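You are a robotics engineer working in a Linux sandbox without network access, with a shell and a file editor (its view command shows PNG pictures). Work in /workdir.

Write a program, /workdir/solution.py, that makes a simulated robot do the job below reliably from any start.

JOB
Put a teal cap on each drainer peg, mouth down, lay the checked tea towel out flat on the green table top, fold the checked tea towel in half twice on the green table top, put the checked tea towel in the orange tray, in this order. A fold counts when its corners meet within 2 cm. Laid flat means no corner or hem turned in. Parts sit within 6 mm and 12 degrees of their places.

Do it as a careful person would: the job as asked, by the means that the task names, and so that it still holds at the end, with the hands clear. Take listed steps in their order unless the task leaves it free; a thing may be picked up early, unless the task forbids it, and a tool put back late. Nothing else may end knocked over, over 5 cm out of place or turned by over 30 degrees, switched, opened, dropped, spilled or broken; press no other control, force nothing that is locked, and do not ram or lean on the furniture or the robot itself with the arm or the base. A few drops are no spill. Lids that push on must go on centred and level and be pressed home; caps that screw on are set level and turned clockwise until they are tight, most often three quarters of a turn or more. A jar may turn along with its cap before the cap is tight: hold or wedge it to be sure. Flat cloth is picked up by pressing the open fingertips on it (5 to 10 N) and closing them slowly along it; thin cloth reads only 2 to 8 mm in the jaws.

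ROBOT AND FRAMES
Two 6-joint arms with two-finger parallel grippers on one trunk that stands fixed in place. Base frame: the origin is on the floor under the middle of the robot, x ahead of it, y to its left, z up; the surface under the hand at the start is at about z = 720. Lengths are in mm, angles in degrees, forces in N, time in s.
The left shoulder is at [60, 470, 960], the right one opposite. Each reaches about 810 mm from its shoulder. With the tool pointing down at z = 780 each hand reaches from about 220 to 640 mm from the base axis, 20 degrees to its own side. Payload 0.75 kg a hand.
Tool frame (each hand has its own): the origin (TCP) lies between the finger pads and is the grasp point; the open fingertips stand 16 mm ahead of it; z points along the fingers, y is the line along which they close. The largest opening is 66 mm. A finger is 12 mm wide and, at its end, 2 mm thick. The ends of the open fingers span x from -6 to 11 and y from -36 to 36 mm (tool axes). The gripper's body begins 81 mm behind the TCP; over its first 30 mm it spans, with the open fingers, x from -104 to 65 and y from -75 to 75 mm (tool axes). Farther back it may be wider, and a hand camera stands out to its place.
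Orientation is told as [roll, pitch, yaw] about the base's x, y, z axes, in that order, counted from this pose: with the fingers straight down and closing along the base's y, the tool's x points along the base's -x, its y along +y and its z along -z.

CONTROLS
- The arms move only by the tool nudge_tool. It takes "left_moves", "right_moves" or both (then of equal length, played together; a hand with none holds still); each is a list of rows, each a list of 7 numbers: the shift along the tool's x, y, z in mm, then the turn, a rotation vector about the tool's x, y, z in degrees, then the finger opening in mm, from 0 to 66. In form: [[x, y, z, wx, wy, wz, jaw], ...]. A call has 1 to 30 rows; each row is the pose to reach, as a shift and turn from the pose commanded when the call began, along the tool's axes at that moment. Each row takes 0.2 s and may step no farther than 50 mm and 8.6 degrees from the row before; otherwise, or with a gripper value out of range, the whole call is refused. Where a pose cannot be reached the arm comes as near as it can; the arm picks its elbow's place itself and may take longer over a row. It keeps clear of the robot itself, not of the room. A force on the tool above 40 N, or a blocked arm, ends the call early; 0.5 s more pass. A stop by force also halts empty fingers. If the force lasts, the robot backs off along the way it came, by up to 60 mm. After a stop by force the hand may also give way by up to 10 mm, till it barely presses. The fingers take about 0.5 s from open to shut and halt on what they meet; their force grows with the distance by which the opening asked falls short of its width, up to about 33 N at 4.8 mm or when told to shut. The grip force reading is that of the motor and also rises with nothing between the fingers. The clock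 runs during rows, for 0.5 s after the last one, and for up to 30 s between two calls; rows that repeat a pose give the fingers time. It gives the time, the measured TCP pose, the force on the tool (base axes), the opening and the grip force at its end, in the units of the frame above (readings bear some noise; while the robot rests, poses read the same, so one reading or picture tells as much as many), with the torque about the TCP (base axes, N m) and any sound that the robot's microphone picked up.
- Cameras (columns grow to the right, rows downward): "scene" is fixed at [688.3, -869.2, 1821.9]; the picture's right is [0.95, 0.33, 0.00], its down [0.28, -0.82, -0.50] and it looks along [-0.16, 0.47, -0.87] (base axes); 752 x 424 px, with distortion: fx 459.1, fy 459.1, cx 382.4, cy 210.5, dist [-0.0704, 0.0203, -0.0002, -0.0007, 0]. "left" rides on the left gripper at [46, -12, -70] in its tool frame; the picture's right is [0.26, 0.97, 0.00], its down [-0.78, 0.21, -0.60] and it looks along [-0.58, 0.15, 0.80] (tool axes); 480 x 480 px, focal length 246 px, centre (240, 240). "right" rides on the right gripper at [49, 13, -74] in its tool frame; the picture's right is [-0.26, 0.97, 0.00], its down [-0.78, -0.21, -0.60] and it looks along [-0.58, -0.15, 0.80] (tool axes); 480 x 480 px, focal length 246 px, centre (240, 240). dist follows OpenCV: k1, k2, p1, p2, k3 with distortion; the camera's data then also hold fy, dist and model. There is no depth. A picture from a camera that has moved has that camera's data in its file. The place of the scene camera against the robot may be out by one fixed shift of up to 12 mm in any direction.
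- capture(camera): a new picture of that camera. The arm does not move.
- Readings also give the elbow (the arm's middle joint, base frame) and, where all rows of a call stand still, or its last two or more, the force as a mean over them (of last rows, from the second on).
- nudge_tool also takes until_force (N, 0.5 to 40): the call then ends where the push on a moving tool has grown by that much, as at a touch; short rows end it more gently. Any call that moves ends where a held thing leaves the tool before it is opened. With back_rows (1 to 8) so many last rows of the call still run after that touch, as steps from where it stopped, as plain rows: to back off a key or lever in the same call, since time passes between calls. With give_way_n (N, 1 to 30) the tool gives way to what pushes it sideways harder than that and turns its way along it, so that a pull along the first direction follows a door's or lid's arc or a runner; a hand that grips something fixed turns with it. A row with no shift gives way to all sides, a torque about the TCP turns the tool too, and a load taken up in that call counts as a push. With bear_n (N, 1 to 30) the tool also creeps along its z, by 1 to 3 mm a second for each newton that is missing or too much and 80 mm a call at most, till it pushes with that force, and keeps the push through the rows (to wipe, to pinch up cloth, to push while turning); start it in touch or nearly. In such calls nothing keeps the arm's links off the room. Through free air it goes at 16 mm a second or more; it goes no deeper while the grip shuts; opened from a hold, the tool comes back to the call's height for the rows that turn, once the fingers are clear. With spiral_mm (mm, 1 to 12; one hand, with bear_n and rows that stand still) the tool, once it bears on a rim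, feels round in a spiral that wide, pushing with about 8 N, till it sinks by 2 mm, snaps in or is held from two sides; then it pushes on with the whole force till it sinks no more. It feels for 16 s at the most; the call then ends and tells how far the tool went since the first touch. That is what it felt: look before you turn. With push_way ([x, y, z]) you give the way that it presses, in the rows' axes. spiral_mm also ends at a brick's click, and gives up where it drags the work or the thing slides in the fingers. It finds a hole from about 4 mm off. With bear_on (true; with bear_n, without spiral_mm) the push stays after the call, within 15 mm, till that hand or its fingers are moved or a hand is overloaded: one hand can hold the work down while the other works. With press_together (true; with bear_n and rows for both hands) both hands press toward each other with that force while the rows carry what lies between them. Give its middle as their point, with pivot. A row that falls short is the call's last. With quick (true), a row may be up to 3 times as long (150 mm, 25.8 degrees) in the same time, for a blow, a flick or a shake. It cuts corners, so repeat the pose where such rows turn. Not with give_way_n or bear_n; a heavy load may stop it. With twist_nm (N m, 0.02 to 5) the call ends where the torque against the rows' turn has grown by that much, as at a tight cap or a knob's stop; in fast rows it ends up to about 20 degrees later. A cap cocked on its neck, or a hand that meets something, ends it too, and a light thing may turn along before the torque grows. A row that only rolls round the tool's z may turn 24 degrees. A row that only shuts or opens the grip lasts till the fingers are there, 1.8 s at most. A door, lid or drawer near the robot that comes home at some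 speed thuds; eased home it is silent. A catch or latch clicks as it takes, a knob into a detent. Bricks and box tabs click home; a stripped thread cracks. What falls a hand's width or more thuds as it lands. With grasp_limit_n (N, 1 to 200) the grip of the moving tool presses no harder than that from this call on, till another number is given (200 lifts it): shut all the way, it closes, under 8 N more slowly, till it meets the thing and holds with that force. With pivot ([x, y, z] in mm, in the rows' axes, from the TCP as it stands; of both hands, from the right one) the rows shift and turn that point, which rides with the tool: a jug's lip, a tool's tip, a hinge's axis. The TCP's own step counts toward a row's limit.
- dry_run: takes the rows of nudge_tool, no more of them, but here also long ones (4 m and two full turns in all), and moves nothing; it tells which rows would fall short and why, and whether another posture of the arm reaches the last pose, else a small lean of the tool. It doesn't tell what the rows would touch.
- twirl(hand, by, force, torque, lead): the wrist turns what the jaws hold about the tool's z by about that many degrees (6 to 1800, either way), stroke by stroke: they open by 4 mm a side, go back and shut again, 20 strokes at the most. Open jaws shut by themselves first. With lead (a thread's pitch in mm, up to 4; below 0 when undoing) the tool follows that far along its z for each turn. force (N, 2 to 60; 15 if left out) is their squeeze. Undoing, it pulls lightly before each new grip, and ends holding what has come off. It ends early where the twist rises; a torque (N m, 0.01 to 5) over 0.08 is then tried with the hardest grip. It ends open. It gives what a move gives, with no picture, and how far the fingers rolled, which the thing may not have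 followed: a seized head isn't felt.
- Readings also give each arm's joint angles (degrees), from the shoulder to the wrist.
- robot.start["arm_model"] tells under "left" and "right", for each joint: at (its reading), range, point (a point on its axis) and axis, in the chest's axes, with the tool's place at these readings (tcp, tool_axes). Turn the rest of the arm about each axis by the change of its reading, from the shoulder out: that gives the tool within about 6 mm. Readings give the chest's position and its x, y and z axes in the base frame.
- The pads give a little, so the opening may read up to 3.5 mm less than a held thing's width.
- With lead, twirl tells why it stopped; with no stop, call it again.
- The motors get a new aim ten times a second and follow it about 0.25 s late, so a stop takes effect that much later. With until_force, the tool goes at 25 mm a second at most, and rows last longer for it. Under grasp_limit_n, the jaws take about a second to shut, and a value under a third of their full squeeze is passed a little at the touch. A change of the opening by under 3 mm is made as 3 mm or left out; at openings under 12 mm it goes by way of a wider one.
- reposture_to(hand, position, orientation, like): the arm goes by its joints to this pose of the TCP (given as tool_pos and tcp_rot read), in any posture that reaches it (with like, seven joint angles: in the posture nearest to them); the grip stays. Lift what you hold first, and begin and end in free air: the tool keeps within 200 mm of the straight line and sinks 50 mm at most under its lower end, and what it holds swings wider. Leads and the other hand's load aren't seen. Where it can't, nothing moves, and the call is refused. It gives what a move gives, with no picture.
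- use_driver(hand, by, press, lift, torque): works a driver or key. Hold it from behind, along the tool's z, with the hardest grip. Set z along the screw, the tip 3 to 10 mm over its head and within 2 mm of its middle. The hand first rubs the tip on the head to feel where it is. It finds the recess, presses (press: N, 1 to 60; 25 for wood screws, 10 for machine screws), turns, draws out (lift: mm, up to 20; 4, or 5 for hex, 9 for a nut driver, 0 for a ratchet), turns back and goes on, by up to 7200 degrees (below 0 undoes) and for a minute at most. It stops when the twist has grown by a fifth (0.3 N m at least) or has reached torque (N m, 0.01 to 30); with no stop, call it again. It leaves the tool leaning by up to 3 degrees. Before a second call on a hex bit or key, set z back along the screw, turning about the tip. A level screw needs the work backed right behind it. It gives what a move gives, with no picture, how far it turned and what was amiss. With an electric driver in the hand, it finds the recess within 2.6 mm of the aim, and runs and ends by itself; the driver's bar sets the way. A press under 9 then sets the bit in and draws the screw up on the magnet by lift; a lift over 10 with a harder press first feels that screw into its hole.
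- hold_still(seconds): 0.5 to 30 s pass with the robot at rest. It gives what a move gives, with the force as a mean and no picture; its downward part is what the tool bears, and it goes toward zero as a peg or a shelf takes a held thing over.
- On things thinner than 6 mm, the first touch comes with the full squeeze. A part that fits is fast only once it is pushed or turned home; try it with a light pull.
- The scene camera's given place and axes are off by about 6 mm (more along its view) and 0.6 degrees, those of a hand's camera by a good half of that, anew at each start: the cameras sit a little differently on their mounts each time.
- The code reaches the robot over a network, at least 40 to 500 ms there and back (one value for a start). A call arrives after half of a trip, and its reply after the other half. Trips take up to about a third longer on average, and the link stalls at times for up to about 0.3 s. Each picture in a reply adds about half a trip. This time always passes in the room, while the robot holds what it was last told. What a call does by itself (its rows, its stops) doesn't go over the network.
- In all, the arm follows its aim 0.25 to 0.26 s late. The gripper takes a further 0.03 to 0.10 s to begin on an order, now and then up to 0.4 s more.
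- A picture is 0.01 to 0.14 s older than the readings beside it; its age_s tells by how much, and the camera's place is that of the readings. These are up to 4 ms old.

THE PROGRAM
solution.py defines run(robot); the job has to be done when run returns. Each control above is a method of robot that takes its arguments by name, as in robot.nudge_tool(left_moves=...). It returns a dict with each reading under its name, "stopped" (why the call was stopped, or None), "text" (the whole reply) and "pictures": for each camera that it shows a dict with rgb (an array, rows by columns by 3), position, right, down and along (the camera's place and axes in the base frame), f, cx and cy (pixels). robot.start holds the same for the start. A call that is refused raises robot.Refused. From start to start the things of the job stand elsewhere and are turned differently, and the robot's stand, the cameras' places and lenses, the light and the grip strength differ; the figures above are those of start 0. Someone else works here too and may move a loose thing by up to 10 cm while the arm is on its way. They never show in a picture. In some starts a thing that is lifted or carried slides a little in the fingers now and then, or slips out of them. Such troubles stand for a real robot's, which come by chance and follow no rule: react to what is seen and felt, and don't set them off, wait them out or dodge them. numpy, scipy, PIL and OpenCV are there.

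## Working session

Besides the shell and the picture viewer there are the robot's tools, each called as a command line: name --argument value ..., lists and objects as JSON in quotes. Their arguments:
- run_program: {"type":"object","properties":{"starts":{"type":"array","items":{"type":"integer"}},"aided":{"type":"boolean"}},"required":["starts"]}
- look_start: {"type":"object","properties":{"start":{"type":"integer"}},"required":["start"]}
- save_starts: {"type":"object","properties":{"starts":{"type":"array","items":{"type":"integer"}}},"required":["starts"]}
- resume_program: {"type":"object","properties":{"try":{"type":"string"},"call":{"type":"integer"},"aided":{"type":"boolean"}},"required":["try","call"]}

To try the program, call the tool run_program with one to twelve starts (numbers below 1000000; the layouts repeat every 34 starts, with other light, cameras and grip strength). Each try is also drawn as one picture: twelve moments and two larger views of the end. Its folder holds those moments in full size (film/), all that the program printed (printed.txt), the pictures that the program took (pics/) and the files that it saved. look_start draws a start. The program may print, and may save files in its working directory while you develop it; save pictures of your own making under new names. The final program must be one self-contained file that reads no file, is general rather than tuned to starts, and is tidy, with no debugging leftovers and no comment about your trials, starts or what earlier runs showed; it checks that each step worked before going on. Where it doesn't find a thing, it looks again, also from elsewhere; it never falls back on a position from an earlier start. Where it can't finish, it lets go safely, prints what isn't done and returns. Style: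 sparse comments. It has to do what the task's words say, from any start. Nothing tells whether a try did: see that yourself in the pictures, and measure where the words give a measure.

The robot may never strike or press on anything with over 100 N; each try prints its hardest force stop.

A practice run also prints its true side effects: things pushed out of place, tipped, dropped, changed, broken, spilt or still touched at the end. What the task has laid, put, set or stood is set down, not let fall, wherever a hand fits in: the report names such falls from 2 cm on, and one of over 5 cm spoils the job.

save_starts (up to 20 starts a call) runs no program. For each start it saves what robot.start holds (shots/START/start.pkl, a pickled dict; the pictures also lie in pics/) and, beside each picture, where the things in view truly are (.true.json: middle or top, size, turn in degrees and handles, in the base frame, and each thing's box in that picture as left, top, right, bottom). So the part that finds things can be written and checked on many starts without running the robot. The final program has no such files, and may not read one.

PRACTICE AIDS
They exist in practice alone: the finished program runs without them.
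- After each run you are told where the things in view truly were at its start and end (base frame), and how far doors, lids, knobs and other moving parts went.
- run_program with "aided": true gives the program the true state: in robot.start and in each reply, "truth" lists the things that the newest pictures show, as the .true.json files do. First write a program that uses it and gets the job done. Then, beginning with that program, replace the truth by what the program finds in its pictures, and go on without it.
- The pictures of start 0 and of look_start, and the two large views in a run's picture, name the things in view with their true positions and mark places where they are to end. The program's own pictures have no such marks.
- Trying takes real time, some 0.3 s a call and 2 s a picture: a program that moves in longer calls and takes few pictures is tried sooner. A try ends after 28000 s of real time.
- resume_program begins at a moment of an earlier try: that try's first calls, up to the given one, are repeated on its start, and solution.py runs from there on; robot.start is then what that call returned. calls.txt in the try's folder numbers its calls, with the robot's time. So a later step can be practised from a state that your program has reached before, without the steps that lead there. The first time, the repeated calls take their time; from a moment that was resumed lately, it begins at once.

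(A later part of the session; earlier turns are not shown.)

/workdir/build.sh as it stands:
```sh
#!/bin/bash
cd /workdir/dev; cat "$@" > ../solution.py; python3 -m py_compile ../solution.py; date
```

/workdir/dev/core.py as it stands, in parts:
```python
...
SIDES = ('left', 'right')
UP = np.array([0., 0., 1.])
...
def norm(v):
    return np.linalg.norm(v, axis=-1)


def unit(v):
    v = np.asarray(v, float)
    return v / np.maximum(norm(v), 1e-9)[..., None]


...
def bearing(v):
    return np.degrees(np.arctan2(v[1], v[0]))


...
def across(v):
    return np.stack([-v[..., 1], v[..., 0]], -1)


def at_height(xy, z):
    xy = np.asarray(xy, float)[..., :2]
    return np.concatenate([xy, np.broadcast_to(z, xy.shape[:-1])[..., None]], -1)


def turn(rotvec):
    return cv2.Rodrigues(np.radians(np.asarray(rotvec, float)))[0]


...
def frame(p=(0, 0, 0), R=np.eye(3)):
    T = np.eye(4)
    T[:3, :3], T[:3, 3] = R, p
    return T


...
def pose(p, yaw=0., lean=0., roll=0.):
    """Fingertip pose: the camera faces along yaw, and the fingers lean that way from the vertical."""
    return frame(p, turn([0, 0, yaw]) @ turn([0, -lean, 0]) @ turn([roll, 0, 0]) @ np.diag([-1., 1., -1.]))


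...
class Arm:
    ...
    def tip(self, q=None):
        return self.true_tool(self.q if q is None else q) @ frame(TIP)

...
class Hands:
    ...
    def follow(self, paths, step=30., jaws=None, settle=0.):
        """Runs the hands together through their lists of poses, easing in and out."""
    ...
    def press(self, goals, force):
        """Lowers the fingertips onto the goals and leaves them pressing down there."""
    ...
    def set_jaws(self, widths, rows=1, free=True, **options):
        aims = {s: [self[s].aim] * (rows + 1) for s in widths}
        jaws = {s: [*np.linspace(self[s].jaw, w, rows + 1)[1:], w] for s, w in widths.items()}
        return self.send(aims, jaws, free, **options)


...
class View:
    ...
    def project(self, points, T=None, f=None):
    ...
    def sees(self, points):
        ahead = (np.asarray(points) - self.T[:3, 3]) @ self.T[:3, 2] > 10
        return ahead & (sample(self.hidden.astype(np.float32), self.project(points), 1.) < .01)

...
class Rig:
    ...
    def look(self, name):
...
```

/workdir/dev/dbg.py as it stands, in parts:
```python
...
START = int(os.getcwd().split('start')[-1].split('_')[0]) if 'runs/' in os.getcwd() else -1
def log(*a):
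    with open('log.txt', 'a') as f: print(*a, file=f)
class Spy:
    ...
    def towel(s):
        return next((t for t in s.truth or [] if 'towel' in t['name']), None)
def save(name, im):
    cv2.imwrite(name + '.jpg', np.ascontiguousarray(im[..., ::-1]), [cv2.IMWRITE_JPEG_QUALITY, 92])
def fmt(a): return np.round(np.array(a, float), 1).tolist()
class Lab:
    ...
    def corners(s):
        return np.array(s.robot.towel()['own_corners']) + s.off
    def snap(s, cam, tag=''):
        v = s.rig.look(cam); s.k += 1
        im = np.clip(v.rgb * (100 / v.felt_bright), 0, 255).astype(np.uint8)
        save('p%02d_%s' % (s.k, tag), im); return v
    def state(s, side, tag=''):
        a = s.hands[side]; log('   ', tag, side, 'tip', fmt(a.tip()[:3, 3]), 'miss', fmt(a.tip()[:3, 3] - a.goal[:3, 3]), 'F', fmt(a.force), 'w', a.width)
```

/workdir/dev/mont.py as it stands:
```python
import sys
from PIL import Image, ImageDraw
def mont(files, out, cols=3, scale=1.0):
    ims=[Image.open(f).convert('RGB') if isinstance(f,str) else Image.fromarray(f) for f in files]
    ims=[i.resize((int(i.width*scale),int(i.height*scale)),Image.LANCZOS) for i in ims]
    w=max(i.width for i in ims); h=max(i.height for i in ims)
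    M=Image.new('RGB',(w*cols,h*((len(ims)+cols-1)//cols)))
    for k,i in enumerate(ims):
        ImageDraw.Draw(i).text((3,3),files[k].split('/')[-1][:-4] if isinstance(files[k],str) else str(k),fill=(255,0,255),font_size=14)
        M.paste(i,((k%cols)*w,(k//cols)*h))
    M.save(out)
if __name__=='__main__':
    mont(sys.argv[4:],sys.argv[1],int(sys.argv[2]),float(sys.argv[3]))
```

View /workdir/v/m6a.png

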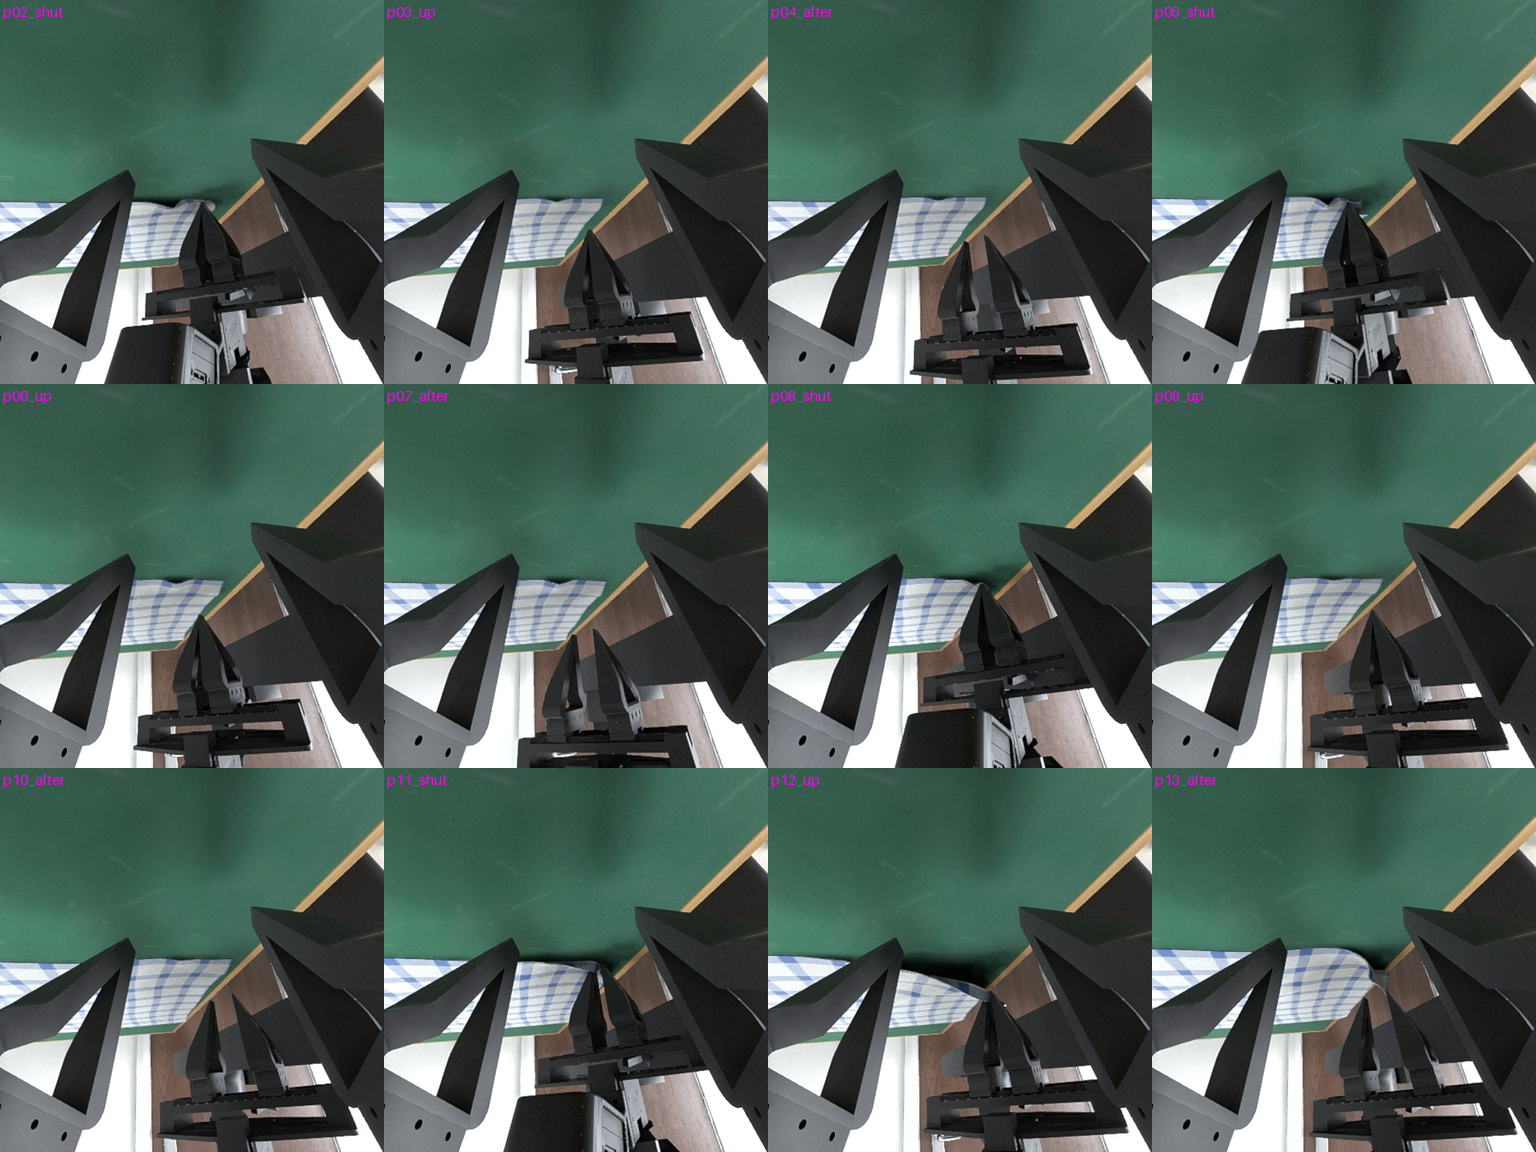

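View /workdir/start0/pics/000_scene.png

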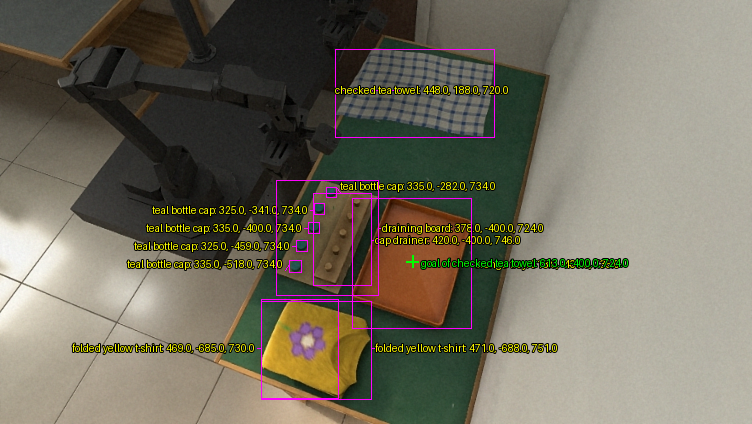

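View /workdir/v/m6b.png

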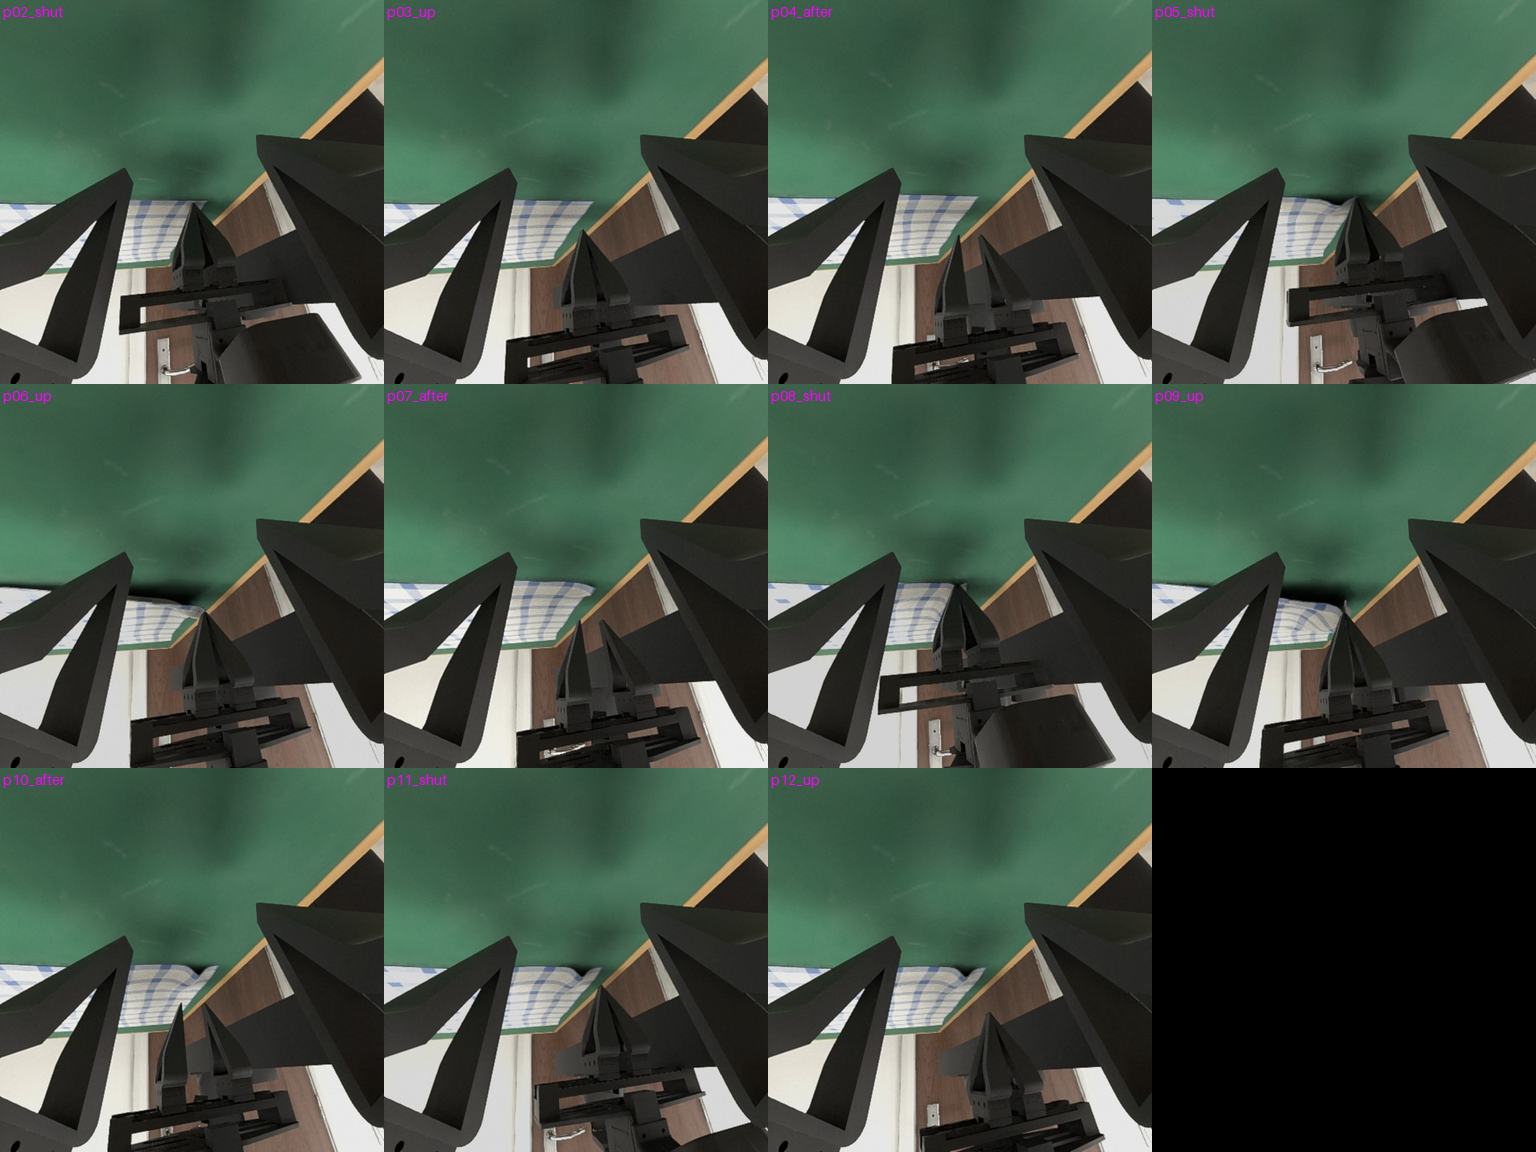

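```bash
cd /workdir && sed -n 286,312p dev/core.py; python3 - <<'E'
import json,glob,numpy as np
for s in range(34):
    f=sorted(glob.glob(f'shots/{s}/**/*scene*.true.json',recursive=True))[0]
    T=json.load(open(f))
    T=T if isinstance(T,list) else T.get('things',T)
    t=[x for x in T if 'towel' in x['name']]
    b=[x for x in T if x['name']=='draining board']
    if s==0: print(t)
    if t: print(s,b[0]['centre'][:2] if b else None,np.array(t[0]['own_corners']).astype(int).tolist())
E
```

```text
                    aims[arm.side] = [np.where(np.abs(miss) > .05, arm.q + miss + lead, arm.aim)] * 2
            if not aims:
                return
            self.send(aims)

    def press(self, goals, force):
        """Lowers the fingertips onto the goals and leaves them pressing down there."""
        aims = {}
        for side, goal in goals.items():
            arm = self[side]
            way = [blend(arm.tip(), goal, t) for t in (.3, .6, .85, 1)]
            aims[side] = arm.aims(arm.joint_path(way))
            aims[side] += [aims[side][-1] + t * arm.strain(aims[side][-1], -force * UP) for t in (.4, .8, 1, 1)]
            arm.goal = goal
        return self.send(aims, free=False)

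    def set_jaws(self, widths, rows=1, free=True, **options):
        aims = {s: [self[s].aim] * (rows + 1) for s in widths}
        jaws = {s: [*np.linspace(self[s].jaw, w, rows + 1)[1:], w] for s, w in widths.items()}
        return self.send(aims, jaws, free, **options)


# ---------------------------------------------------------------- pictures

def finger_points(local, sign, width):
    return (np.array(local, float) + [0, width / 2, 0]) * [1, sign, 1]

[{'name': 'checked tea towel', 'centre': [448.0, 188.0, 720.0], 'corners': [[234.0, -5.0, 716.0], [691.0, 62.0, 722.0], [657.0, 376.0, 721.0], [230.0, 308.0, 678.0]], 'top_z': 724.0, 'own_corners': [[234.0, -5.0, 716.0], [691.0, 62.0, 722.0], [657.0, 376.0, 721.0], [230.0, 308.0, 678.0]], 'lies_open': 1.0, 'box': [335, 49, 494, 137]}]
0 [378.0, -400.0] [[234, -5, 716], [691, 62, 722], [657, 376, 721], [230, 308, 678]]
1 [328.0, -350.0] [[165, 168, 673], [573, 13, 722], [690, 307, 721], [254, 462, 721]]
2 [328.0, -350.0] [[173, 186, 658], [566, 47, 722], [672, 346, 721], [231, 474, 698]]
3 [328.0, -350.0] [[204, 46, 721], [667, 34, 722], [687, 349, 721], [224, 362, 721]]
4 [328.0, -350.0] [[182, 112, 643], [569, 32, 722], [635, 342, 721], [182, 421, 712]]
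5 [378.0, -400.0] [[249, 29, 721], [710, -9, 722], [748, 305, 721], [286, 343, 721]]
6 [378.0, -400.0] [[224, 144, 651], [604, -11, 722], [721, 284, 721], [285, 425, 694]]
7 [328.0, -350.0] [[182, 94, 650], [579, 36, 722], [630, 348, 721], [179, 406, 704]]
8 [328.0, -350.0] [[205, 77, 721], [666, 37, 722], [705, 351, 721], [244, 391, 721]]
9 [328.0, -350.0] [[191, 60, 721], [652, 20, 722], [691, 334, 721], [230, 374, 721]]
10 [378.0, -400.0] [[227, 19, 700], [678, 68, 722], [656, 384, 721], [234, 333, 673]]
11 [378.0, -400.0] [[245, 26, 721], [706, -8, 722], [741, 306, 721], [280, 340, 721]]
12 [378.0, -400.0] [[233, 44, 637], [609, -48, 722], [684, 260, 721], [233, 351, 712]]
13 [328.0, -400.0] [[179, -12, 688], [619, 20, 722], [609, 337, 721], [185, 303, 674]]
14 [378.0, -400.0] [[266, -20, 721], [723, 53, 722], [684, 367, 721], [228, 293, 715]]
15 [328.0, -350.0] [[240, 15, 721], [701, 50, 722], [689, 366, 721], [228, 331, 721]]
16 [378.0, -400.0] [[227, 90, 647], [604, -55, 722], [715, 241, 721], [275, 386, 721]]
17 [378.0, -400.0] [[272, -33, 721], [734, -6, 722], [727, 310, 721], [265, 283, 721]]
18 [378.0, -400.0] [[223, -17, 681], [660, -51, 722], [694, 263, 721], [234, 296, 717]]
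19 [378.0, -400.0] [[252, 48, 721], [714, 34, 722], [735, 350, 721], [273, 364, 721]]
20 [328.0, -350.0] [[213, 72, 721], [671, 133, 722], [641, 448, 721], [183, 387, 718]]
21 [328.0, -350.0] [[205, 49, 721], [667, 82, 722], [656, 398, 721], [195, 364, 721]]
22 [378.0, -400.0] [[240, 19, 721], [698, 85, 722], [664, 400, 721], [225, 333, 688]]
23 [328.0, -350.0] [[173, 144, 662], [575, 19, 722], [672, 321, 721], [226, 445, 721]]
24 [378.0, -400.0] [[229, 123, 641], [603, -8, 722], [704, 292, 721], [260, 422, 717]]
25 [328.0, -350.0] [[178, 77, 660], [587, 15, 722], [641, 327, 721], [184, 388, 715]]
26 [328.0, -350.0] [[175, 172, 649], [551, 13, 722], [671, 306, 721], [236, 464, 720]]
27 [328.0, -350.0] [[180, 104, 671], [603, 79, 722], [632, 394, 721], [176, 418, 703]]
28 [378.0, -400.0] [[268, -24, 721], [727, 38, 722], [696, 353, 721], [237, 291, 720]]
29 [378.0, -400.0] [[224, 43, 705], [681, 52, 722], [687, 368, 721], [226, 359, 712]]
30 [378.0, -400.0] [[220, 91, 676], [645, -2, 722], [720, 305, 721], [267, 398, 721]]
31 [328.0, -350.0] [[182, 140, 720], [639, 66, 722], [701, 376, 721], [245, 450, 721]]
32 [378.0, -400.0] [[230, 24, 715], [691, 43, 722], [690, 359, 721], [229, 340, 715]]
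33 [378.0, -400.0] [[219, 21, 683], [654, -58, 722], [719, 252, 721], [262, 330, 721]]
```

```bash
cd /workdir && cat >> dev/dbg.py <<'E'
def ortho(views, lo, hi, res=1., z=722.):
    xs, ys = np.arange(hi[0], lo[0], -res), np.arange(hi[1], lo[1], -res)
    P = at_height(np.stack(np.meshgrid(xs, ys, indexing='ij'), -1), z)
    out = np.zeros(P.shape, np.float32); best = np.zeros(P.shape[:2])
    for v in views:
        uv = v.project(P).astype(np.float32)
        d = P - v.T[:3, 3]
        q = v.sees(P) * v.f[0] / norm(d) * np.abs(unit(d)[..., 2]) ** 2
        im = cv2.remap(v.rgb, uv[..., 0], uv[..., 1], cv2.INTER_LINEAR) * (90 / v.felt_bright)
        out[q > best] = im[q > best]; best = np.maximum(q, best)
    return np.clip(out, 0, 255).astype(np.uint8)
def mark(im, lo, hi, res, pts, col=(255, 0, 0)):
    for p in pts:
        cv2.circle(im, (int((hi[1] - p[1]) / res), int((hi[0] - p[0]) / res)), 3, col, 1)
    return im
def guarded(f):
    def run(robot):
        try: f(robot)
        except Exception: log(traceback.format_exc()[-900:])
    return run
E
cat > dev/e5.py <<'E'


def tilted(T, arm, reach=575):
    """Leans the fingers away from the shoulder as far as the reach asks."""
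    out = unit(at_height(T[:3, 3] - arm.shoulder, 0))
    for tilt in range(0, 61, 2):
        R = turn(np.cross(out, UP) * tilt) @ T[:3, :3]
        if norm(T[:3, 3] - 216 * R[:, 2] - arm.shoulder) < reach: break
    return frame(T[:3, 3], R)

def view_top(L, tag, c):
    H = L.hands
    H.follow({'left': [tilted(pose([c[0] - 60, c[1] + 130, 900], 0, -10), H['left'])], 'right': [tilted(pose([c[0] - 60, c[1] - 130, 900], 0, -10), H['right'])]}, 40, jaws={'left': 66, 'right': 66})
    vs = [L.rig.look(s) for s in ('scene', 'left', 'right')]
    lo, hi = np.array(c[:2]) - [190, 230], np.array(c[:2]) + [190, 230]
    L.k += 1
    save('p%02d_%s' % (L.k, tag), mark(ortho(vs, lo, hi), lo, hi, 1, L.corners()))
    t = L.robot.towel(); log(tag, fmt(L.corners()), t['lies_open'], t['top_z'])

@guarded
def run(robot):
    L = Lab(robot); H = L.hands
    L.snap('scene')
    C = L.corners(); log(fmt(C))
    u = unit(C[1, :2] - C[0, :2] + C[2, :2] - C[3, :2]); v = across(u)
    a, b, yaw, w = [(18, 12, 90, 50), (26, 12, 90, 66), (12, 18, 0, 50), (12, 26, 0, 66), (16, 16, 45, 56), (15, 15, -45, 60)][(START // 34) % 6]
    log('variant', a, b, yaw, w)
    idx = {'right': 0, 'left': 3}; sg = {'right': 1, 'left': -1}
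    P = {s: C[idx[s], :2] + a * u + sg[s] * b * v for s in SIDES}
    Y = {'right': bearing(u) + (yaw if abs(yaw) != 45 else -yaw), 'left': bearing(u) - (yaw if abs(yaw) != 45 else -yaw)}
    at = lambda s, p, z: tilted(pose(at_height(p, z), Y[s]), H[s])
    H.follow({s: [at(s, P[s], 820), at(s, P[s], 740)] for s in SIDES}, jaws={s: w for s in SIDES}, settle=1.2)
    H.press({s: at(s, P[s], 721.5) for s in SIDES}, 7)
    for s in SIDES: L.state(s, 'press')
    H.set_jaws({s: 0 for s in SIDES}, 10, free=False)
    for s in SIDES: L.state(s, 'shut')
    H.follow({s: [at(s, P[s], 760)] for s in SIDES}, 10)
    for s in SIDES: L.state(s, 'up')
    L.snap('left', 'up'); L.snap('right', 'up'); L.rig.look('scene')
    for s in SIDES: log('    corner-tip', fmt(L.corners()[idx[s]] - H[s].tip()[:3, 3]))
    H.follow({s: [at(s, P[s], 720 + 240)] for s in SIDES}, 20)
    L.snap('scene', 'high'); C = L.corners(); log('high', fmt(C))
    for s in SIDES: L.state(s, 'high')
    far = {'right': 1, 'left': 2}
    G = {s: C[far[s], :2] - a * u + sg[s] * b * v for s in SIDES}
    H.follow({s: [at(s, G[s] - 25 * u, 760), at(s, G[s], 730)] for s in SIDES}, 20, settle=2)
    for s in SIDES: L.state(s, 'down')
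    L.snap('left', 'down'); L.snap('right', 'down'); L.rig.look('scene'); log('down', fmt(L.corners()))
    H.set_jaws({s: 50 for s in SIDES}, 6)
    L.rig.look('scene'); log('open', fmt(L.corners()))
    H.follow({s: [at(s, G[s], 790)] for s in SIDES}, 12)
    view_top(L, 'fold1', L.corners().mean(0) - [115, 0, 0])
E
./build.sh core.py dbg.py e5.py
```

```text
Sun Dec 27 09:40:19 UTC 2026
```

run_program --starts '[17,51,85,119,153,187]' --aided true

```text
start 17: the program ran to its end; ended at 70 s after 45 calls; force stops 0; side effects: none; picture: runs/007_start17/film.png
truly, at the start (base frame, mm): teal bottle cap middle [335.0, -518.0, 734.0], turned -90.0 degrees; teal bottle cap middle [325.0, -459.0, 734.0], turned -40.0 degrees; teal bottle cap middle [335.0, -400.0, 734.0], turned 10.0 degrees; teal bottle cap middle [325.0, -341.0, 734.0], turned 60.0 degrees; teal bottle cap middle [335.0, -282.0, 734.0], turned 110.0 degrees; checked tea towel middle [503.0, 141.0, 721.0], its own corners [[272.0, -33.0, 721.0], [734.0, -6.0, 722.0], [727.0, 310.0, 721.0], [265.0, 283.0, 721.0]], 100% lying open; green table top top [548.0, -200.0, 720.0], turned -90.0 degrees; orange tray top [613.0, -400.0, 724.0], turned 0.0 degrees; cap drainer middle [420.0, -400.0, 746.0], turned 0.0 degrees; draining board middle [378.0, -400.0, 724.0], turned 0.0 degrees; folded yellow t-shirt middle [471.0, -688.0, 751.0], turned -89.0 degrees; orange tray middle [613.0, -400.0, 735.0], turned 0.0 degrees; folded yellow t-shirt middle [469.0, -685.0, 730.0], turned -91.0 degrees
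truly, at the end (base frame, mm): teal bottle cap middle [335.0, -518.0, 734.0], turned -90.0 degrees; teal bottle cap middle [325.0, -459.0, 734.0], turned -40.0 degrees; teal bottle cap middle [335.0, -400.0, 734.0], turned 10.0 degrees; teal bottle cap middle [325.0, -341.0, 734.0], turned 60.0 degrees; teal bottle cap middle [335.0, -282.0, 734.0], turned 110.0 degrees; checked tea towel middle [467.0, 147.0, 722.0], its own corners [[590.0, -8.0, 738.0], [559.0, -10.0, 721.0], [568.0, 305.0, 721.0], [572.0, 299.0, 738.0]], 53% lying open; green table top top [548.0, -200.0, 720.0], turned -90.0 degrees; orange tray top [613.0, -400.0, 724.0], turned 0.0 degrees; cap drainer middle [420.0, -400.0, 746.0], turned 0.0 degrees

start 51: the program ran to its end; ended at 71 s after 46 calls; force stops 0; side effects: none; picture: runs/007_start51/film.png
truly, at the start (base frame, mm): teal bottle cap middle [335.0, -518.0, 734.0], turned -90.0 degrees; teal bottle cap middle [325.0, -459.0, 734.0], turned -40.0 degrees; teal bottle cap middle [335.0, -400.0, 734.0], turned 10.0 degrees; teal bottle cap middle [325.0, -341.0, 734.0], turned 60.0 degrees; teal bottle cap middle [335.0, -282.0, 734.0], turned 110.0 degrees; checked tea towel middle [503.0, 141.0, 721.0], its own corners [[272.0, -33.0, 721.0], [734.0, -6.0, 722.0], [727.0, 311.0, 721.0], [265.0, 283.0, 721.0]], 100% lying open; green table top top [548.0, -200.0, 720.0], turned -90.0 degrees; orange tray top [613.0, -400.0, 724.0], turned 0.0 degrees; draining board middle [378.0, -400.0, 724.0], turned 0.0 degrees; cap drainer middle [420.0, -400.0, 746.0], turned 0.0 degrees; folded yellow t-shirt middle [471.0, -688.0, 751.0], turned -89.0 degrees; orange tray middle [613.0, -400.0, 735.0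], turned 0.0 degrees; folded yellow t-shirt middle [469.0, -685.0, 730.0], turned -91.0 degrees
truly, at the end (base frame, mm): teal bottle cap middle [335.0, -518.0, 734.0], turned -90.0 degrees; teal bottle cap middle [325.0, -459.0, 734.0], turned -40.0 degrees; teal bottle cap middle [335.0, -400.0, 734.0], turned 10.0 degrees; teal bottle cap middle [325.0, -341.0, 734.0], turned 60.0 degrees; teal bottle cap middle [335.0, -282.0, 734.0], turned 110.0 degrees; checked tea towel middle [456.0, 141.0, 724.0], its own corners [[526.0, -14.0, 726.0], [553.0, -12.0, 722.0], [552.0, 304.0, 721.0], [517.0, 290.0, 725.0]], 48% lying open; green table top top [548.0, -200.0, 720.0], turned -90.0 degrees; orange tray top [613.0, -400.0, 724.0], turned 0.0 degrees; cap drainer middle [420.0, -400.0, 746.0], turned 0.0 degrees

start 85: the program ran to its end; ended at 94 s after 50 calls; force stops 0; side effects: none; picture: runs/007_start85/film.png
truly, at the start (base frame, mm): teal bottle cap middle [335.0, -518.0, 734.0], turned -90.0 degrees; teal bottle cap middle [325.0, -459.0, 734.0], turned -40.0 degrees; teal bottle cap middle [335.0, -400.0, 734.0], turned 10.0 degrees; teal bottle cap middle [325.0, -341.0, 734.0], turned 60.0 degrees; teal bottle cap middle [335.0, -282.0, 734.0], turned 110.0 degrees; checked tea towel middle [503.0, 141.0, 721.0], its own corners [[272.0, -33.0, 721.0], [734.0, -6.0, 722.0], [727.0, 311.0, 721.0], [265.0, 283.0, 721.0]], 100% lying open; green table top top [548.0, -200.0, 720.0], turned -90.0 degrees; orange tray top [613.0, -400.0, 724.0], turned 0.0 degrees; cap drainer middle [420.0, -400.0, 746.0], turned 0.0 degrees; draining board middle [378.0, -400.0, 724.0], turned 0.0 degrees; folded yellow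 t-shirt middle [471.0, -688.0, 751.0], turned -89.0 degrees; folded yellow t-shirt middle [469.0, -685.0, 730.0], turned -91.0 degrees; orange tray middle [613.0, -400.0, 735.0], turned 0.0 degrees
truly, at the end (base frame, mm): teal bottle cap middle [335.0, -518.0, 734.0], turned -90.0 degrees; teal bottle cap middle [325.0, -459.0, 734.0], turned -40.0 degrees; teal bottle cap middle [335.0, -400.0, 734.0], turned 10.0 degrees; teal bottle cap middle [325.0, -341.0, 734.0], turned 60.0 degrees; teal bottle cap middle [335.0, -282.0, 734.0], turned 110.0 degrees; checked tea towel middle [515.0, 188.0, 723.0], its own corners [[591.0, 66.0, 724.0], [607.0, 29.0, 722.0], [584.0, 343.0, 721.0], [557.0, 341.0, 740.0]], 49% lying open; green table top top [548.0, -200.0, 720.0], turned -90.0 degrees; orange tray top [613.0, -400.0, 724.0], turned 0.0 degrees

start 119: the program ran to its end; ended at 75 s after 50 calls; force stops 0; side effects: none; picture: runs/007_start119/film.png
truly, at the start (base frame, mm): teal bottle cap middle [335.0, -518.0, 734.0], turned -90.0 degrees; teal bottle cap middle [325.0, -459.0, 734.0], turned -40.0 degrees; teal bottle cap middle [335.0, -400.0, 734.0], turned 10.0 degrees; teal bottle cap middle [325.0, -341.0, 734.0], turned 60.0 degrees; teal bottle cap middle [335.0, -282.0, 734.0], turned 110.0 degrees; checked tea towel middle [503.0, 141.0, 721.0], its own corners [[272.0, -33.0, 721.0], [734.0, -6.0, 722.0], [727.0, 311.0, 721.0], [265.0, 283.0, 721.0]], 100% lying open; green table top top [548.0, -200.0, 720.0], turned -90.0 degrees; orange tray top [613.0, -400.0, 724.0], turned 0.0 degrees; draining board middle [378.0, -400.0, 724.0], turned 0.0 degrees; cap drainer middle [420.0, -400.0, 746.0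], turned 0.0 degrees
truly, at the end (base frame, mm): teal bottle cap middle [335.0, -518.0, 734.0], turned -90.0 degrees; teal bottle cap middle [325.0, -459.0, 734.0], turned -40.0 degrees; teal bottle cap middle [335.0, -400.0, 734.0], turned 10.0 degrees; teal bottle cap middle [325.0, -341.0, 734.0], turned 60.0 degrees; teal bottle cap middle [335.0, -282.0, 734.0], turned 110.0 degrees; checked tea towel middle [544.0, 133.0, 724.0], its own corners [[590.0, 43.0, 723.0], [621.0, -59.0, 722.0], [628.0, 256.0, 721.0], [568.0, 322.0, 732.0]], 50% lying open; green table top top [548.0, -200.0, 720.0], turned -90.0 degrees; orange tray top [613.0, -400.0, 724.0], turned 0.0 degrees; cap drainer middle [420.0, -400.0, 746.0], turned 0.0 degrees

start 153: the program ran to its end; ended at 35 s after 20 calls; force stops 0; side effects: none; picture: runs/007_start153/film.png
truly, at the start (base frame, mm): teal bottle cap middle [335.0, -518.0, 734.0], turned -90.0 degrees; teal bottle cap middle [325.0, -459.0, 734.0], turned -40.0 degrees; teal bottle cap middle [335.0, -400.0, 734.0], turned 10.0 degrees; teal bottle cap middle [325.0, -341.0, 734.0], turned 60.0 degrees; teal bottle cap middle [335.0, -282.0, 734.0], turned 110.0 degrees; checked tea towel middle [503.0, 141.0, 721.0], its own corners [[272.0, -33.0, 721.0], [734.0, -6.0, 722.0], [727.0, 311.0, 721.0], [265.0, 283.0, 721.0]], 100% lying open; green table top top [548.0, -200.0, 720.0], turned -90.0 degrees; orange tray top [613.0, -400.0, 724.0], turned 0.0 degrees; draining board middle [378.0, -400.0, 724.0], turned 0.0 degrees; cap drainer middle [420.0, -400.0, 746.0], turned 0.0 degrees; orange tray middle [613.0, -400.0, 735.0], turned 0.0 degrees
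truly, at the end (base frame, mm): teal bottle cap middle [335.0, -518.0, 734.0], turned -90.0 degrees; teal bottle cap middle [325.0, -459.0, 734.0], turned -40.0 degrees; teal bottle cap middle [335.0, -400.0, 734.0], turned 10.0 degrees; teal bottle cap middle [325.0, -341.0, 734.0], turned 60.0 degrees; teal bottle cap middle [335.0, -282.0, 734.0], turned 110.0 degrees; checked tea towel middle [503.0, 141.0, 721.0], its own corners [[272.0, -33.0, 721.0], [734.0, -6.0, 722.0], [727.0, 311.0, 721.0], [265.0, 283.0, 721.0]], 100% lying open; green table top top [548.0, -200.0, 720.0], turned -90.0 degrees; orange tray top [613.0, -400.0, 724.0], turned 0.0 degrees; cap drainer middle [420.0, -400.0, 746.0], turned 0.0 degrees; orange tray middle [613.0, -400.0, 735.0], turned 0.0 degrees; draining board middle [378.0, -400.0, 724.0], turned 0.0 degrees; folded yellow t-shirt middle [471.0, -688.0, 751.0], turned -89.0 degrees; folded yellow t-shirt middle [469.0, -685.0, 730.0], turned -91.0 degrees

start 187: the program ran to its end; ended at 71 s after 49 calls; force stops 0; side effects: none; picture: runs/007_start187/film.png
truly, at the start (base frame, mm): teal bottle cap middle [335.0, -518.0, 734.0], turned -90.0 degrees; teal bottle cap middle [325.0, -459.0, 734.0], turned -40.0 degrees; teal bottle cap middle [335.0, -400.0, 734.0], turned 10.0 degrees; teal bottle cap middle [325.0, -341.0, 734.0], turned 60.0 degrees; teal bottle cap middle [335.0, -282.0, 734.0], turned 110.0 degrees; checked tea towel middle [503.0, 141.0, 721.0], its own corners [[272.0, -33.0, 721.0], [734.0, -6.0, 722.0], [727.0, 311.0, 721.0], [265.0, 283.0, 721.0]], 100% lying open; green table top top [548.0, -200.0, 720.0], turned -90.0 degrees; orange tray top [613.0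, -400.0, 724.0], turned 0.0 degrees; draining board middle [378.0, -400.0, 724.0], turned 0.0 degrees; cap drainer middle [420.0, -400.0, 746.0], turned 0.0 degrees; folded yellow t-shirt middle [471.0, -688.0, 751.0], turned -89.0 degrees; folded yellow t-shirt middle [469.0, -685.0, 730.0], turned -91.0 degrees; orange tray middle [613.0, -400.0, 735.0], turned 0.0 degrees
truly, at the end (base frame, mm): teal bottle cap middle [335.0, -518.0, 734.0], turned -90.0 degrees; teal bottle cap middle [325.0, -459.0, 734.0], turned -40.0 degrees; teal bottle cap middle [335.0, -400.0, 734.0], turned 10.0 degrees; teal bottle cap middle [325.0, -341.0, 734.0], turned 60.0 degrees; teal bottle cap middle [335.0, -282.0, 734.0], turned 110.0 degrees; checked tea towel middle [487.0, 136.0, 724.0], its own corners [[566.0, -2.0, 726.0], [587.0, -12.0, 722.0], [562.0, 302.0, 721.0], [590.0, 288.0, 735.0]], 51% lying open; green table top top [548.0, -200.0, 720.0], turned -90.0 degrees; orange tray top [613.0, -400.0, 724.0], turned 0.0 degrees; cap drainer middle [420.0, -400.0, 746.0], turned 0.0 degrees; draining board middle [378.0, -400.0, 724.0], turned 0.0 degrees
```

```bash
cd /workdir; for s in 17 51 85 119 153 187; do echo == $s; grep -v 'press\|high left\|high right' runs/007_start$s/log.txt | cut -c1-260 | sed 's/\.0\b//g; s/ F \[[^]]*\]//'; done; python3 dev/mont.py v/m7.png 3 1 runs/007_start{17,51,85,119,187}/p*fold1.jpg
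```

```text
== 17
[[270.5, -36.2, 721], [732.5, -9.2, 722], [725.5, 306.8, 721], [263.5, 279.8, 721]]
variant 18 12 90 50
    shut left tip [284.9, 265.3, 723.3] miss [2.7, -3.6, 1.8] w 2.3
    shut right tip [287.1, -23.3, 721.8] miss [-0.7, -0.2, 0.3] w 2.3
    up left tip [282.7, 268.8, 759] miss [0.5, -0.1, -1] w 2.3
    up right tip [285.3, -25.4, 749.8] miss [-2.6, -2.2, -10.2] w 2.3
    corner-tip [-1.2, 10.1, -2]
    corner-tip [-0.7, -9.8, -0.8]
high [[286.5, -34.2, 956], [569.5, -10.2, 722], [561.5, 305.8, 721], [277.5, 279.8, 956]]
    down left tip [544.3, 291.9, 730.1] miss [0.1, -0.9, 0.1] w 2.3
    down right tip [550.7, -0, 729.2] miss [-0.2, -0.8, -0.8] w 2.2
down [[550.5, -9.2, 723], [568.5, -10.2, 721], [565.5, 305.8, 721], [542.5, 301.8, 728]]
open [[579.5, -8.2, 742], [554.5, -12.2, 721], [565.5, 303.8, 721], [569.5, 297.8, 738]]
fold1 [[588.5, -11.2, 738], [557.5, -13.2, 721], [566.5, 301.8, 721], [570.5, 295.8, 738]] 0.53 738
== 51
[[269.1, -37.2, 721], [731.1, -10.2, 722], [724.1, 306.8, 721], [262.1, 278.8, 721]]
variant 26 12 90 66
    shut left tip [291.9, 264.5, 723.2] miss [3.1, -3.8, 1.7] w 8.1
    shut right tip [295.2, -20.8, 722.3] miss [0.9, 2.9, 0.8] w 2.3
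    up left tip [289.1, 268.8, 758.7] miss [0.4, 0.4, -1.3] w 7.8
    up right tip [293.3, -24.7, 755.5] miss [-1, -1, -4.5] w 2.3
    corner-tip [-3.1, -2, 3.3]
    corner-tip [-1.2, -12.5, -1.5]
high [[294.1, -36.2, 956], [560.1, -12.2, 722], [549.1, 303.8, 721], [283.1, 266.8, 961]]
    down left tip [525.2, 289.5, 730.2] miss [1.4, -0.8, 0.2] w 7.5
    down right tip [532.3, -0.5, 730.3] miss [-1.1, 1.3, 0.3] w 2.3
down [[532.1, -11.2, 723], [562.1, -11.2, 722], [547.1, 304.8, 721], [522.1, 287.8, 734]]
open [[519.1, -14.2, 726], [550.1, -14.2, 722], [548.1, 301.8, 721], [513.1, 287.8, 725]]
fold1 [[523.1, -18.2, 726], [550.1, -16.2, 722], [549.1, 299.8, 721], [514.1, 285.8, 725]] 0.48 752
== 85
[[268.6, -36.7, 721], [730.6, -9.7, 722], [723.6, 307.3, 721], [261.6, 279.3, 721]]
variant 12 18 0 50
    shut left tip [278.4, 252.7, 724.2] miss [3.7, -9.4, 2.7] w 2.4
    shut right tip [276.5, -11, 722.3] miss [-3, 7, 0.8] w 2.4
    up left tip [278.7, 255.1, 761.8] miss [4, -6.9, 1.8] w 2.4
    up right tip [275.5, -9.3, 761.2] miss [-4.1, 8.8, 1.2] w 2.4
    corner-tip [-10, -2.8, -2.8]
    corner-tip [-12.8, 0.6, -1.2]
high [[262.6, -10.7, 960], [577.6, -15.7, 722], [573.6, 300.3, 721], [262.6, 252.3, 957]]
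    down left tip [562.7, 275.4, 730.7] miss [-0.1, -6.2, 0.7] w 2.5
    down right tip [560.5, 6.5, 730.3] miss [-4.1, 4.9, 0.3] w 2.5
down [[550.6, 8.3, 723], [578.6, -14.7, 722], [580.6, 302.3, 721], [552.6, 272.3, 728]]
open [[587.6, 62.3, 724], [603.6, 25.3, 722], [580.6, 339.3, 721], [552.6, 337.3, 738]]
fold1 [[587.6, 62.3, 724], [603.6, 25.3, 722], [580.6, 339.3, 721], [553.6, 337.3, 740]] 0.49 748
== 119
[[269, -36.8, 721], [731, -9.8, 722], [724, 307.2, 721], [262, 279.2, 721]]
variant 12 26 0 66
   !! 28 nudge_tool ['stopped in row 9 (left hand): the held thing left the tool; the commanded pose is now the measured one']
    shut left tip [277.6, 246.6, 722.9] miss [2, -7.3, 1.4] w 6.8
    shut right tip [278.6, -2.6, 721.7] miss [-0.9, 7.5, 0.2] w 6.5
    up left tip [276.5, 245.5, 762.2] miss [1, -8.5, 2.2] w 2.3
    up right tip [274.7, -3.7, 759.1] miss [-4.8, 6.4, -0.9] w 2.3
    corner-tip [-3.5, -2.3, 2.8]
    corner-tip [-10.7, -1.1, -1.1]
high [[263, -4.8, 955], [580, -13.8, 722], [577, 302.2, 721], [269, 245.2, 963]]
    down left tip [566, 270.6, 730.4] miss [-0.6, -4.9, 0.4] w 2.3
    down right tip [562, 17, 730.3] miss [-4.5, 5.6, 0.3] w 2.3
down [[553, 17.2, 723], [583, -9.8, 722], [584, 306.2, 721], [563, 268.2, 734]]
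open [[588, 43.2, 723], [623, -58.8, 722], [623, 256.2, 721], [563, 321.2, 732]]
fold1 [[587, 39.2, 723], [618, -62.8, 722], [625, 252.2, 721], [565, 318.2, 732]] 0.5 744
== 153
[[270, -36.9, 721], [732, -9.9, 722], [725, 307.1, 721], [263, 279.1, 721]]
variant 16 16 45 56
Traceback (most recent call last):
  File "solution.py", line 672, in run
    try: f(robot)
         ~^^^^^^^
  File "solution.py", line 706, in run
    H.follow({s: [at(s, P[s], 820), at(s, P[s], 740)] for s in SIDES}, jaws={s: w for s in SIDES}, settle=1.2)
    ~~~~~~~~^^^^^^^^^^^^^^^^^^^^^^^^^^^^^^^^^^^^^^^^^^^^^^^^^^^^^^^^^^^^^^^^^^^^^^^^^^^^^^^^^^^^^^^^^^^^^^^^^^
  File "solution.py", line 264, in follow
    aims[side] = self[side].aims(self[side].joint_path(poses))
                                 ~~~~~~~~~~~~~~~~~~~~~^^^^^^^
  File "solution.py", line 203, in joint_path
    raise Trouble('the %s hand cannot reach %s' % (self.side, T[:3, 3].round()))
<run_path>.Trouble: the right hand cannot reach [ 408. -171.  864.]

== 187
[[269.9, -35.5, 721], [731.9, -8.5, 722], [724.9, 308.5, 721], [262.9, 280.5, 721]]
variant 15 15 -45 60
    shut left tip [283.3, 261.9, 724.4] miss [4.6, -4.5, 2.9] w 1.9
    shut right tip [284.1, -20.6, 721.1] miss [0.2, -1, -0.4] w 1.9
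    up left tip [279, 265.1, 758.6] miss [0.3, -1.3, -1.4] w 1.9
    up right tip [286, -18.3, 758.9] miss [2.1, 1.3, -1.1] w 1.9
    corner-tip [-5.1, 3.4, -1.6]
    corner-tip [-17.1, -13.1, 6.1]
high [[268.9, -33.5, 963], [580.9, -17.5, 722], [558.9, 298.5, 721], [270.9, 270.5, 957]]
    down left tip [542.8, 282.5, 727.6] miss [-2, -0.2, -2.4] w 1.9
    down right tip [564.7, -1.4, 731.3] miss [-0.3, 2, 1.3] w 1.9
down [[548.9, -15.5, 723], [584.9, -14.5, 722], [558.9, 299.5, 721], [537.9, 286.5, 727]]
open [[569.9, -15.5, 728], [584.9, -14.5, 722], [559.9, 299.5, 721], [586.9, 285.5, 736]]
fold1 [[563.9, -4.5, 726], [584.9, -14.5, 722], [559.9, 299.5, 721], [587.9, 285.5, 735]] 0.51 747
```

View /workdir/v/m7.png

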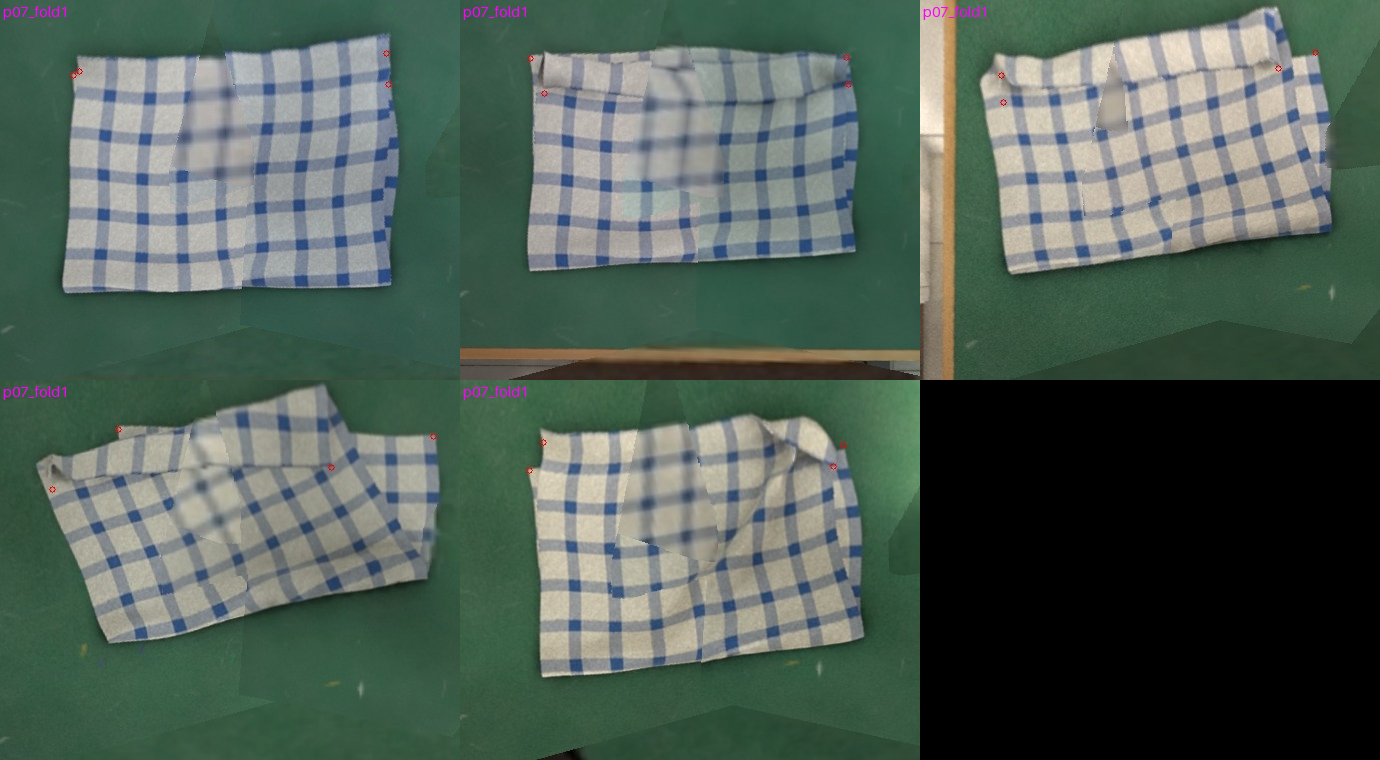

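```bash
cd /workdir && ls runs/007_start17 runs/007_start17/pics | head -60 | tr '\n' ' '; python3 dev/mont.py v/m7b.png 4 0.8 runs/007_start17/p0[2356]*.jpg runs/007_start51/p0[2356]*.jpg runs/007_start85/p0[2356]*.jpg
```

```text
runs/007_start17: calls.txt film film.png log.txt p01_.jpg p02_up.jpg p03_up.jpg p04_high.jpg p05_down.jpg p06_down.jpg p07_fold1.jpg pics printed.txt rec.pkl solution.py  runs/007_start17/pics: 000_left.json 000_left.png 000_right.json 000_right.png 000_scene.json 000_scene.png 002_scene.json 002_scene.png 003_right.json 003_right.png 004_left.json 004_left.png 006_left.json 006_left.png 007_right.json 007_right.png 010_left.json 010_left.png 011_right.json 011_right.png 013_left.json 013_left.png 014_right.json 014_right.png 017_left.json 017_left.png 018_right.json 018_right.png 021_left.json 021_left.png 022_right.json 022_right.png 023_scene.json 023_scene.png 033_left.json 033_left.png 034_right.json 034_right.png 035_scene.json 035_scene.png 037_scene.json 037_scene.png 
```

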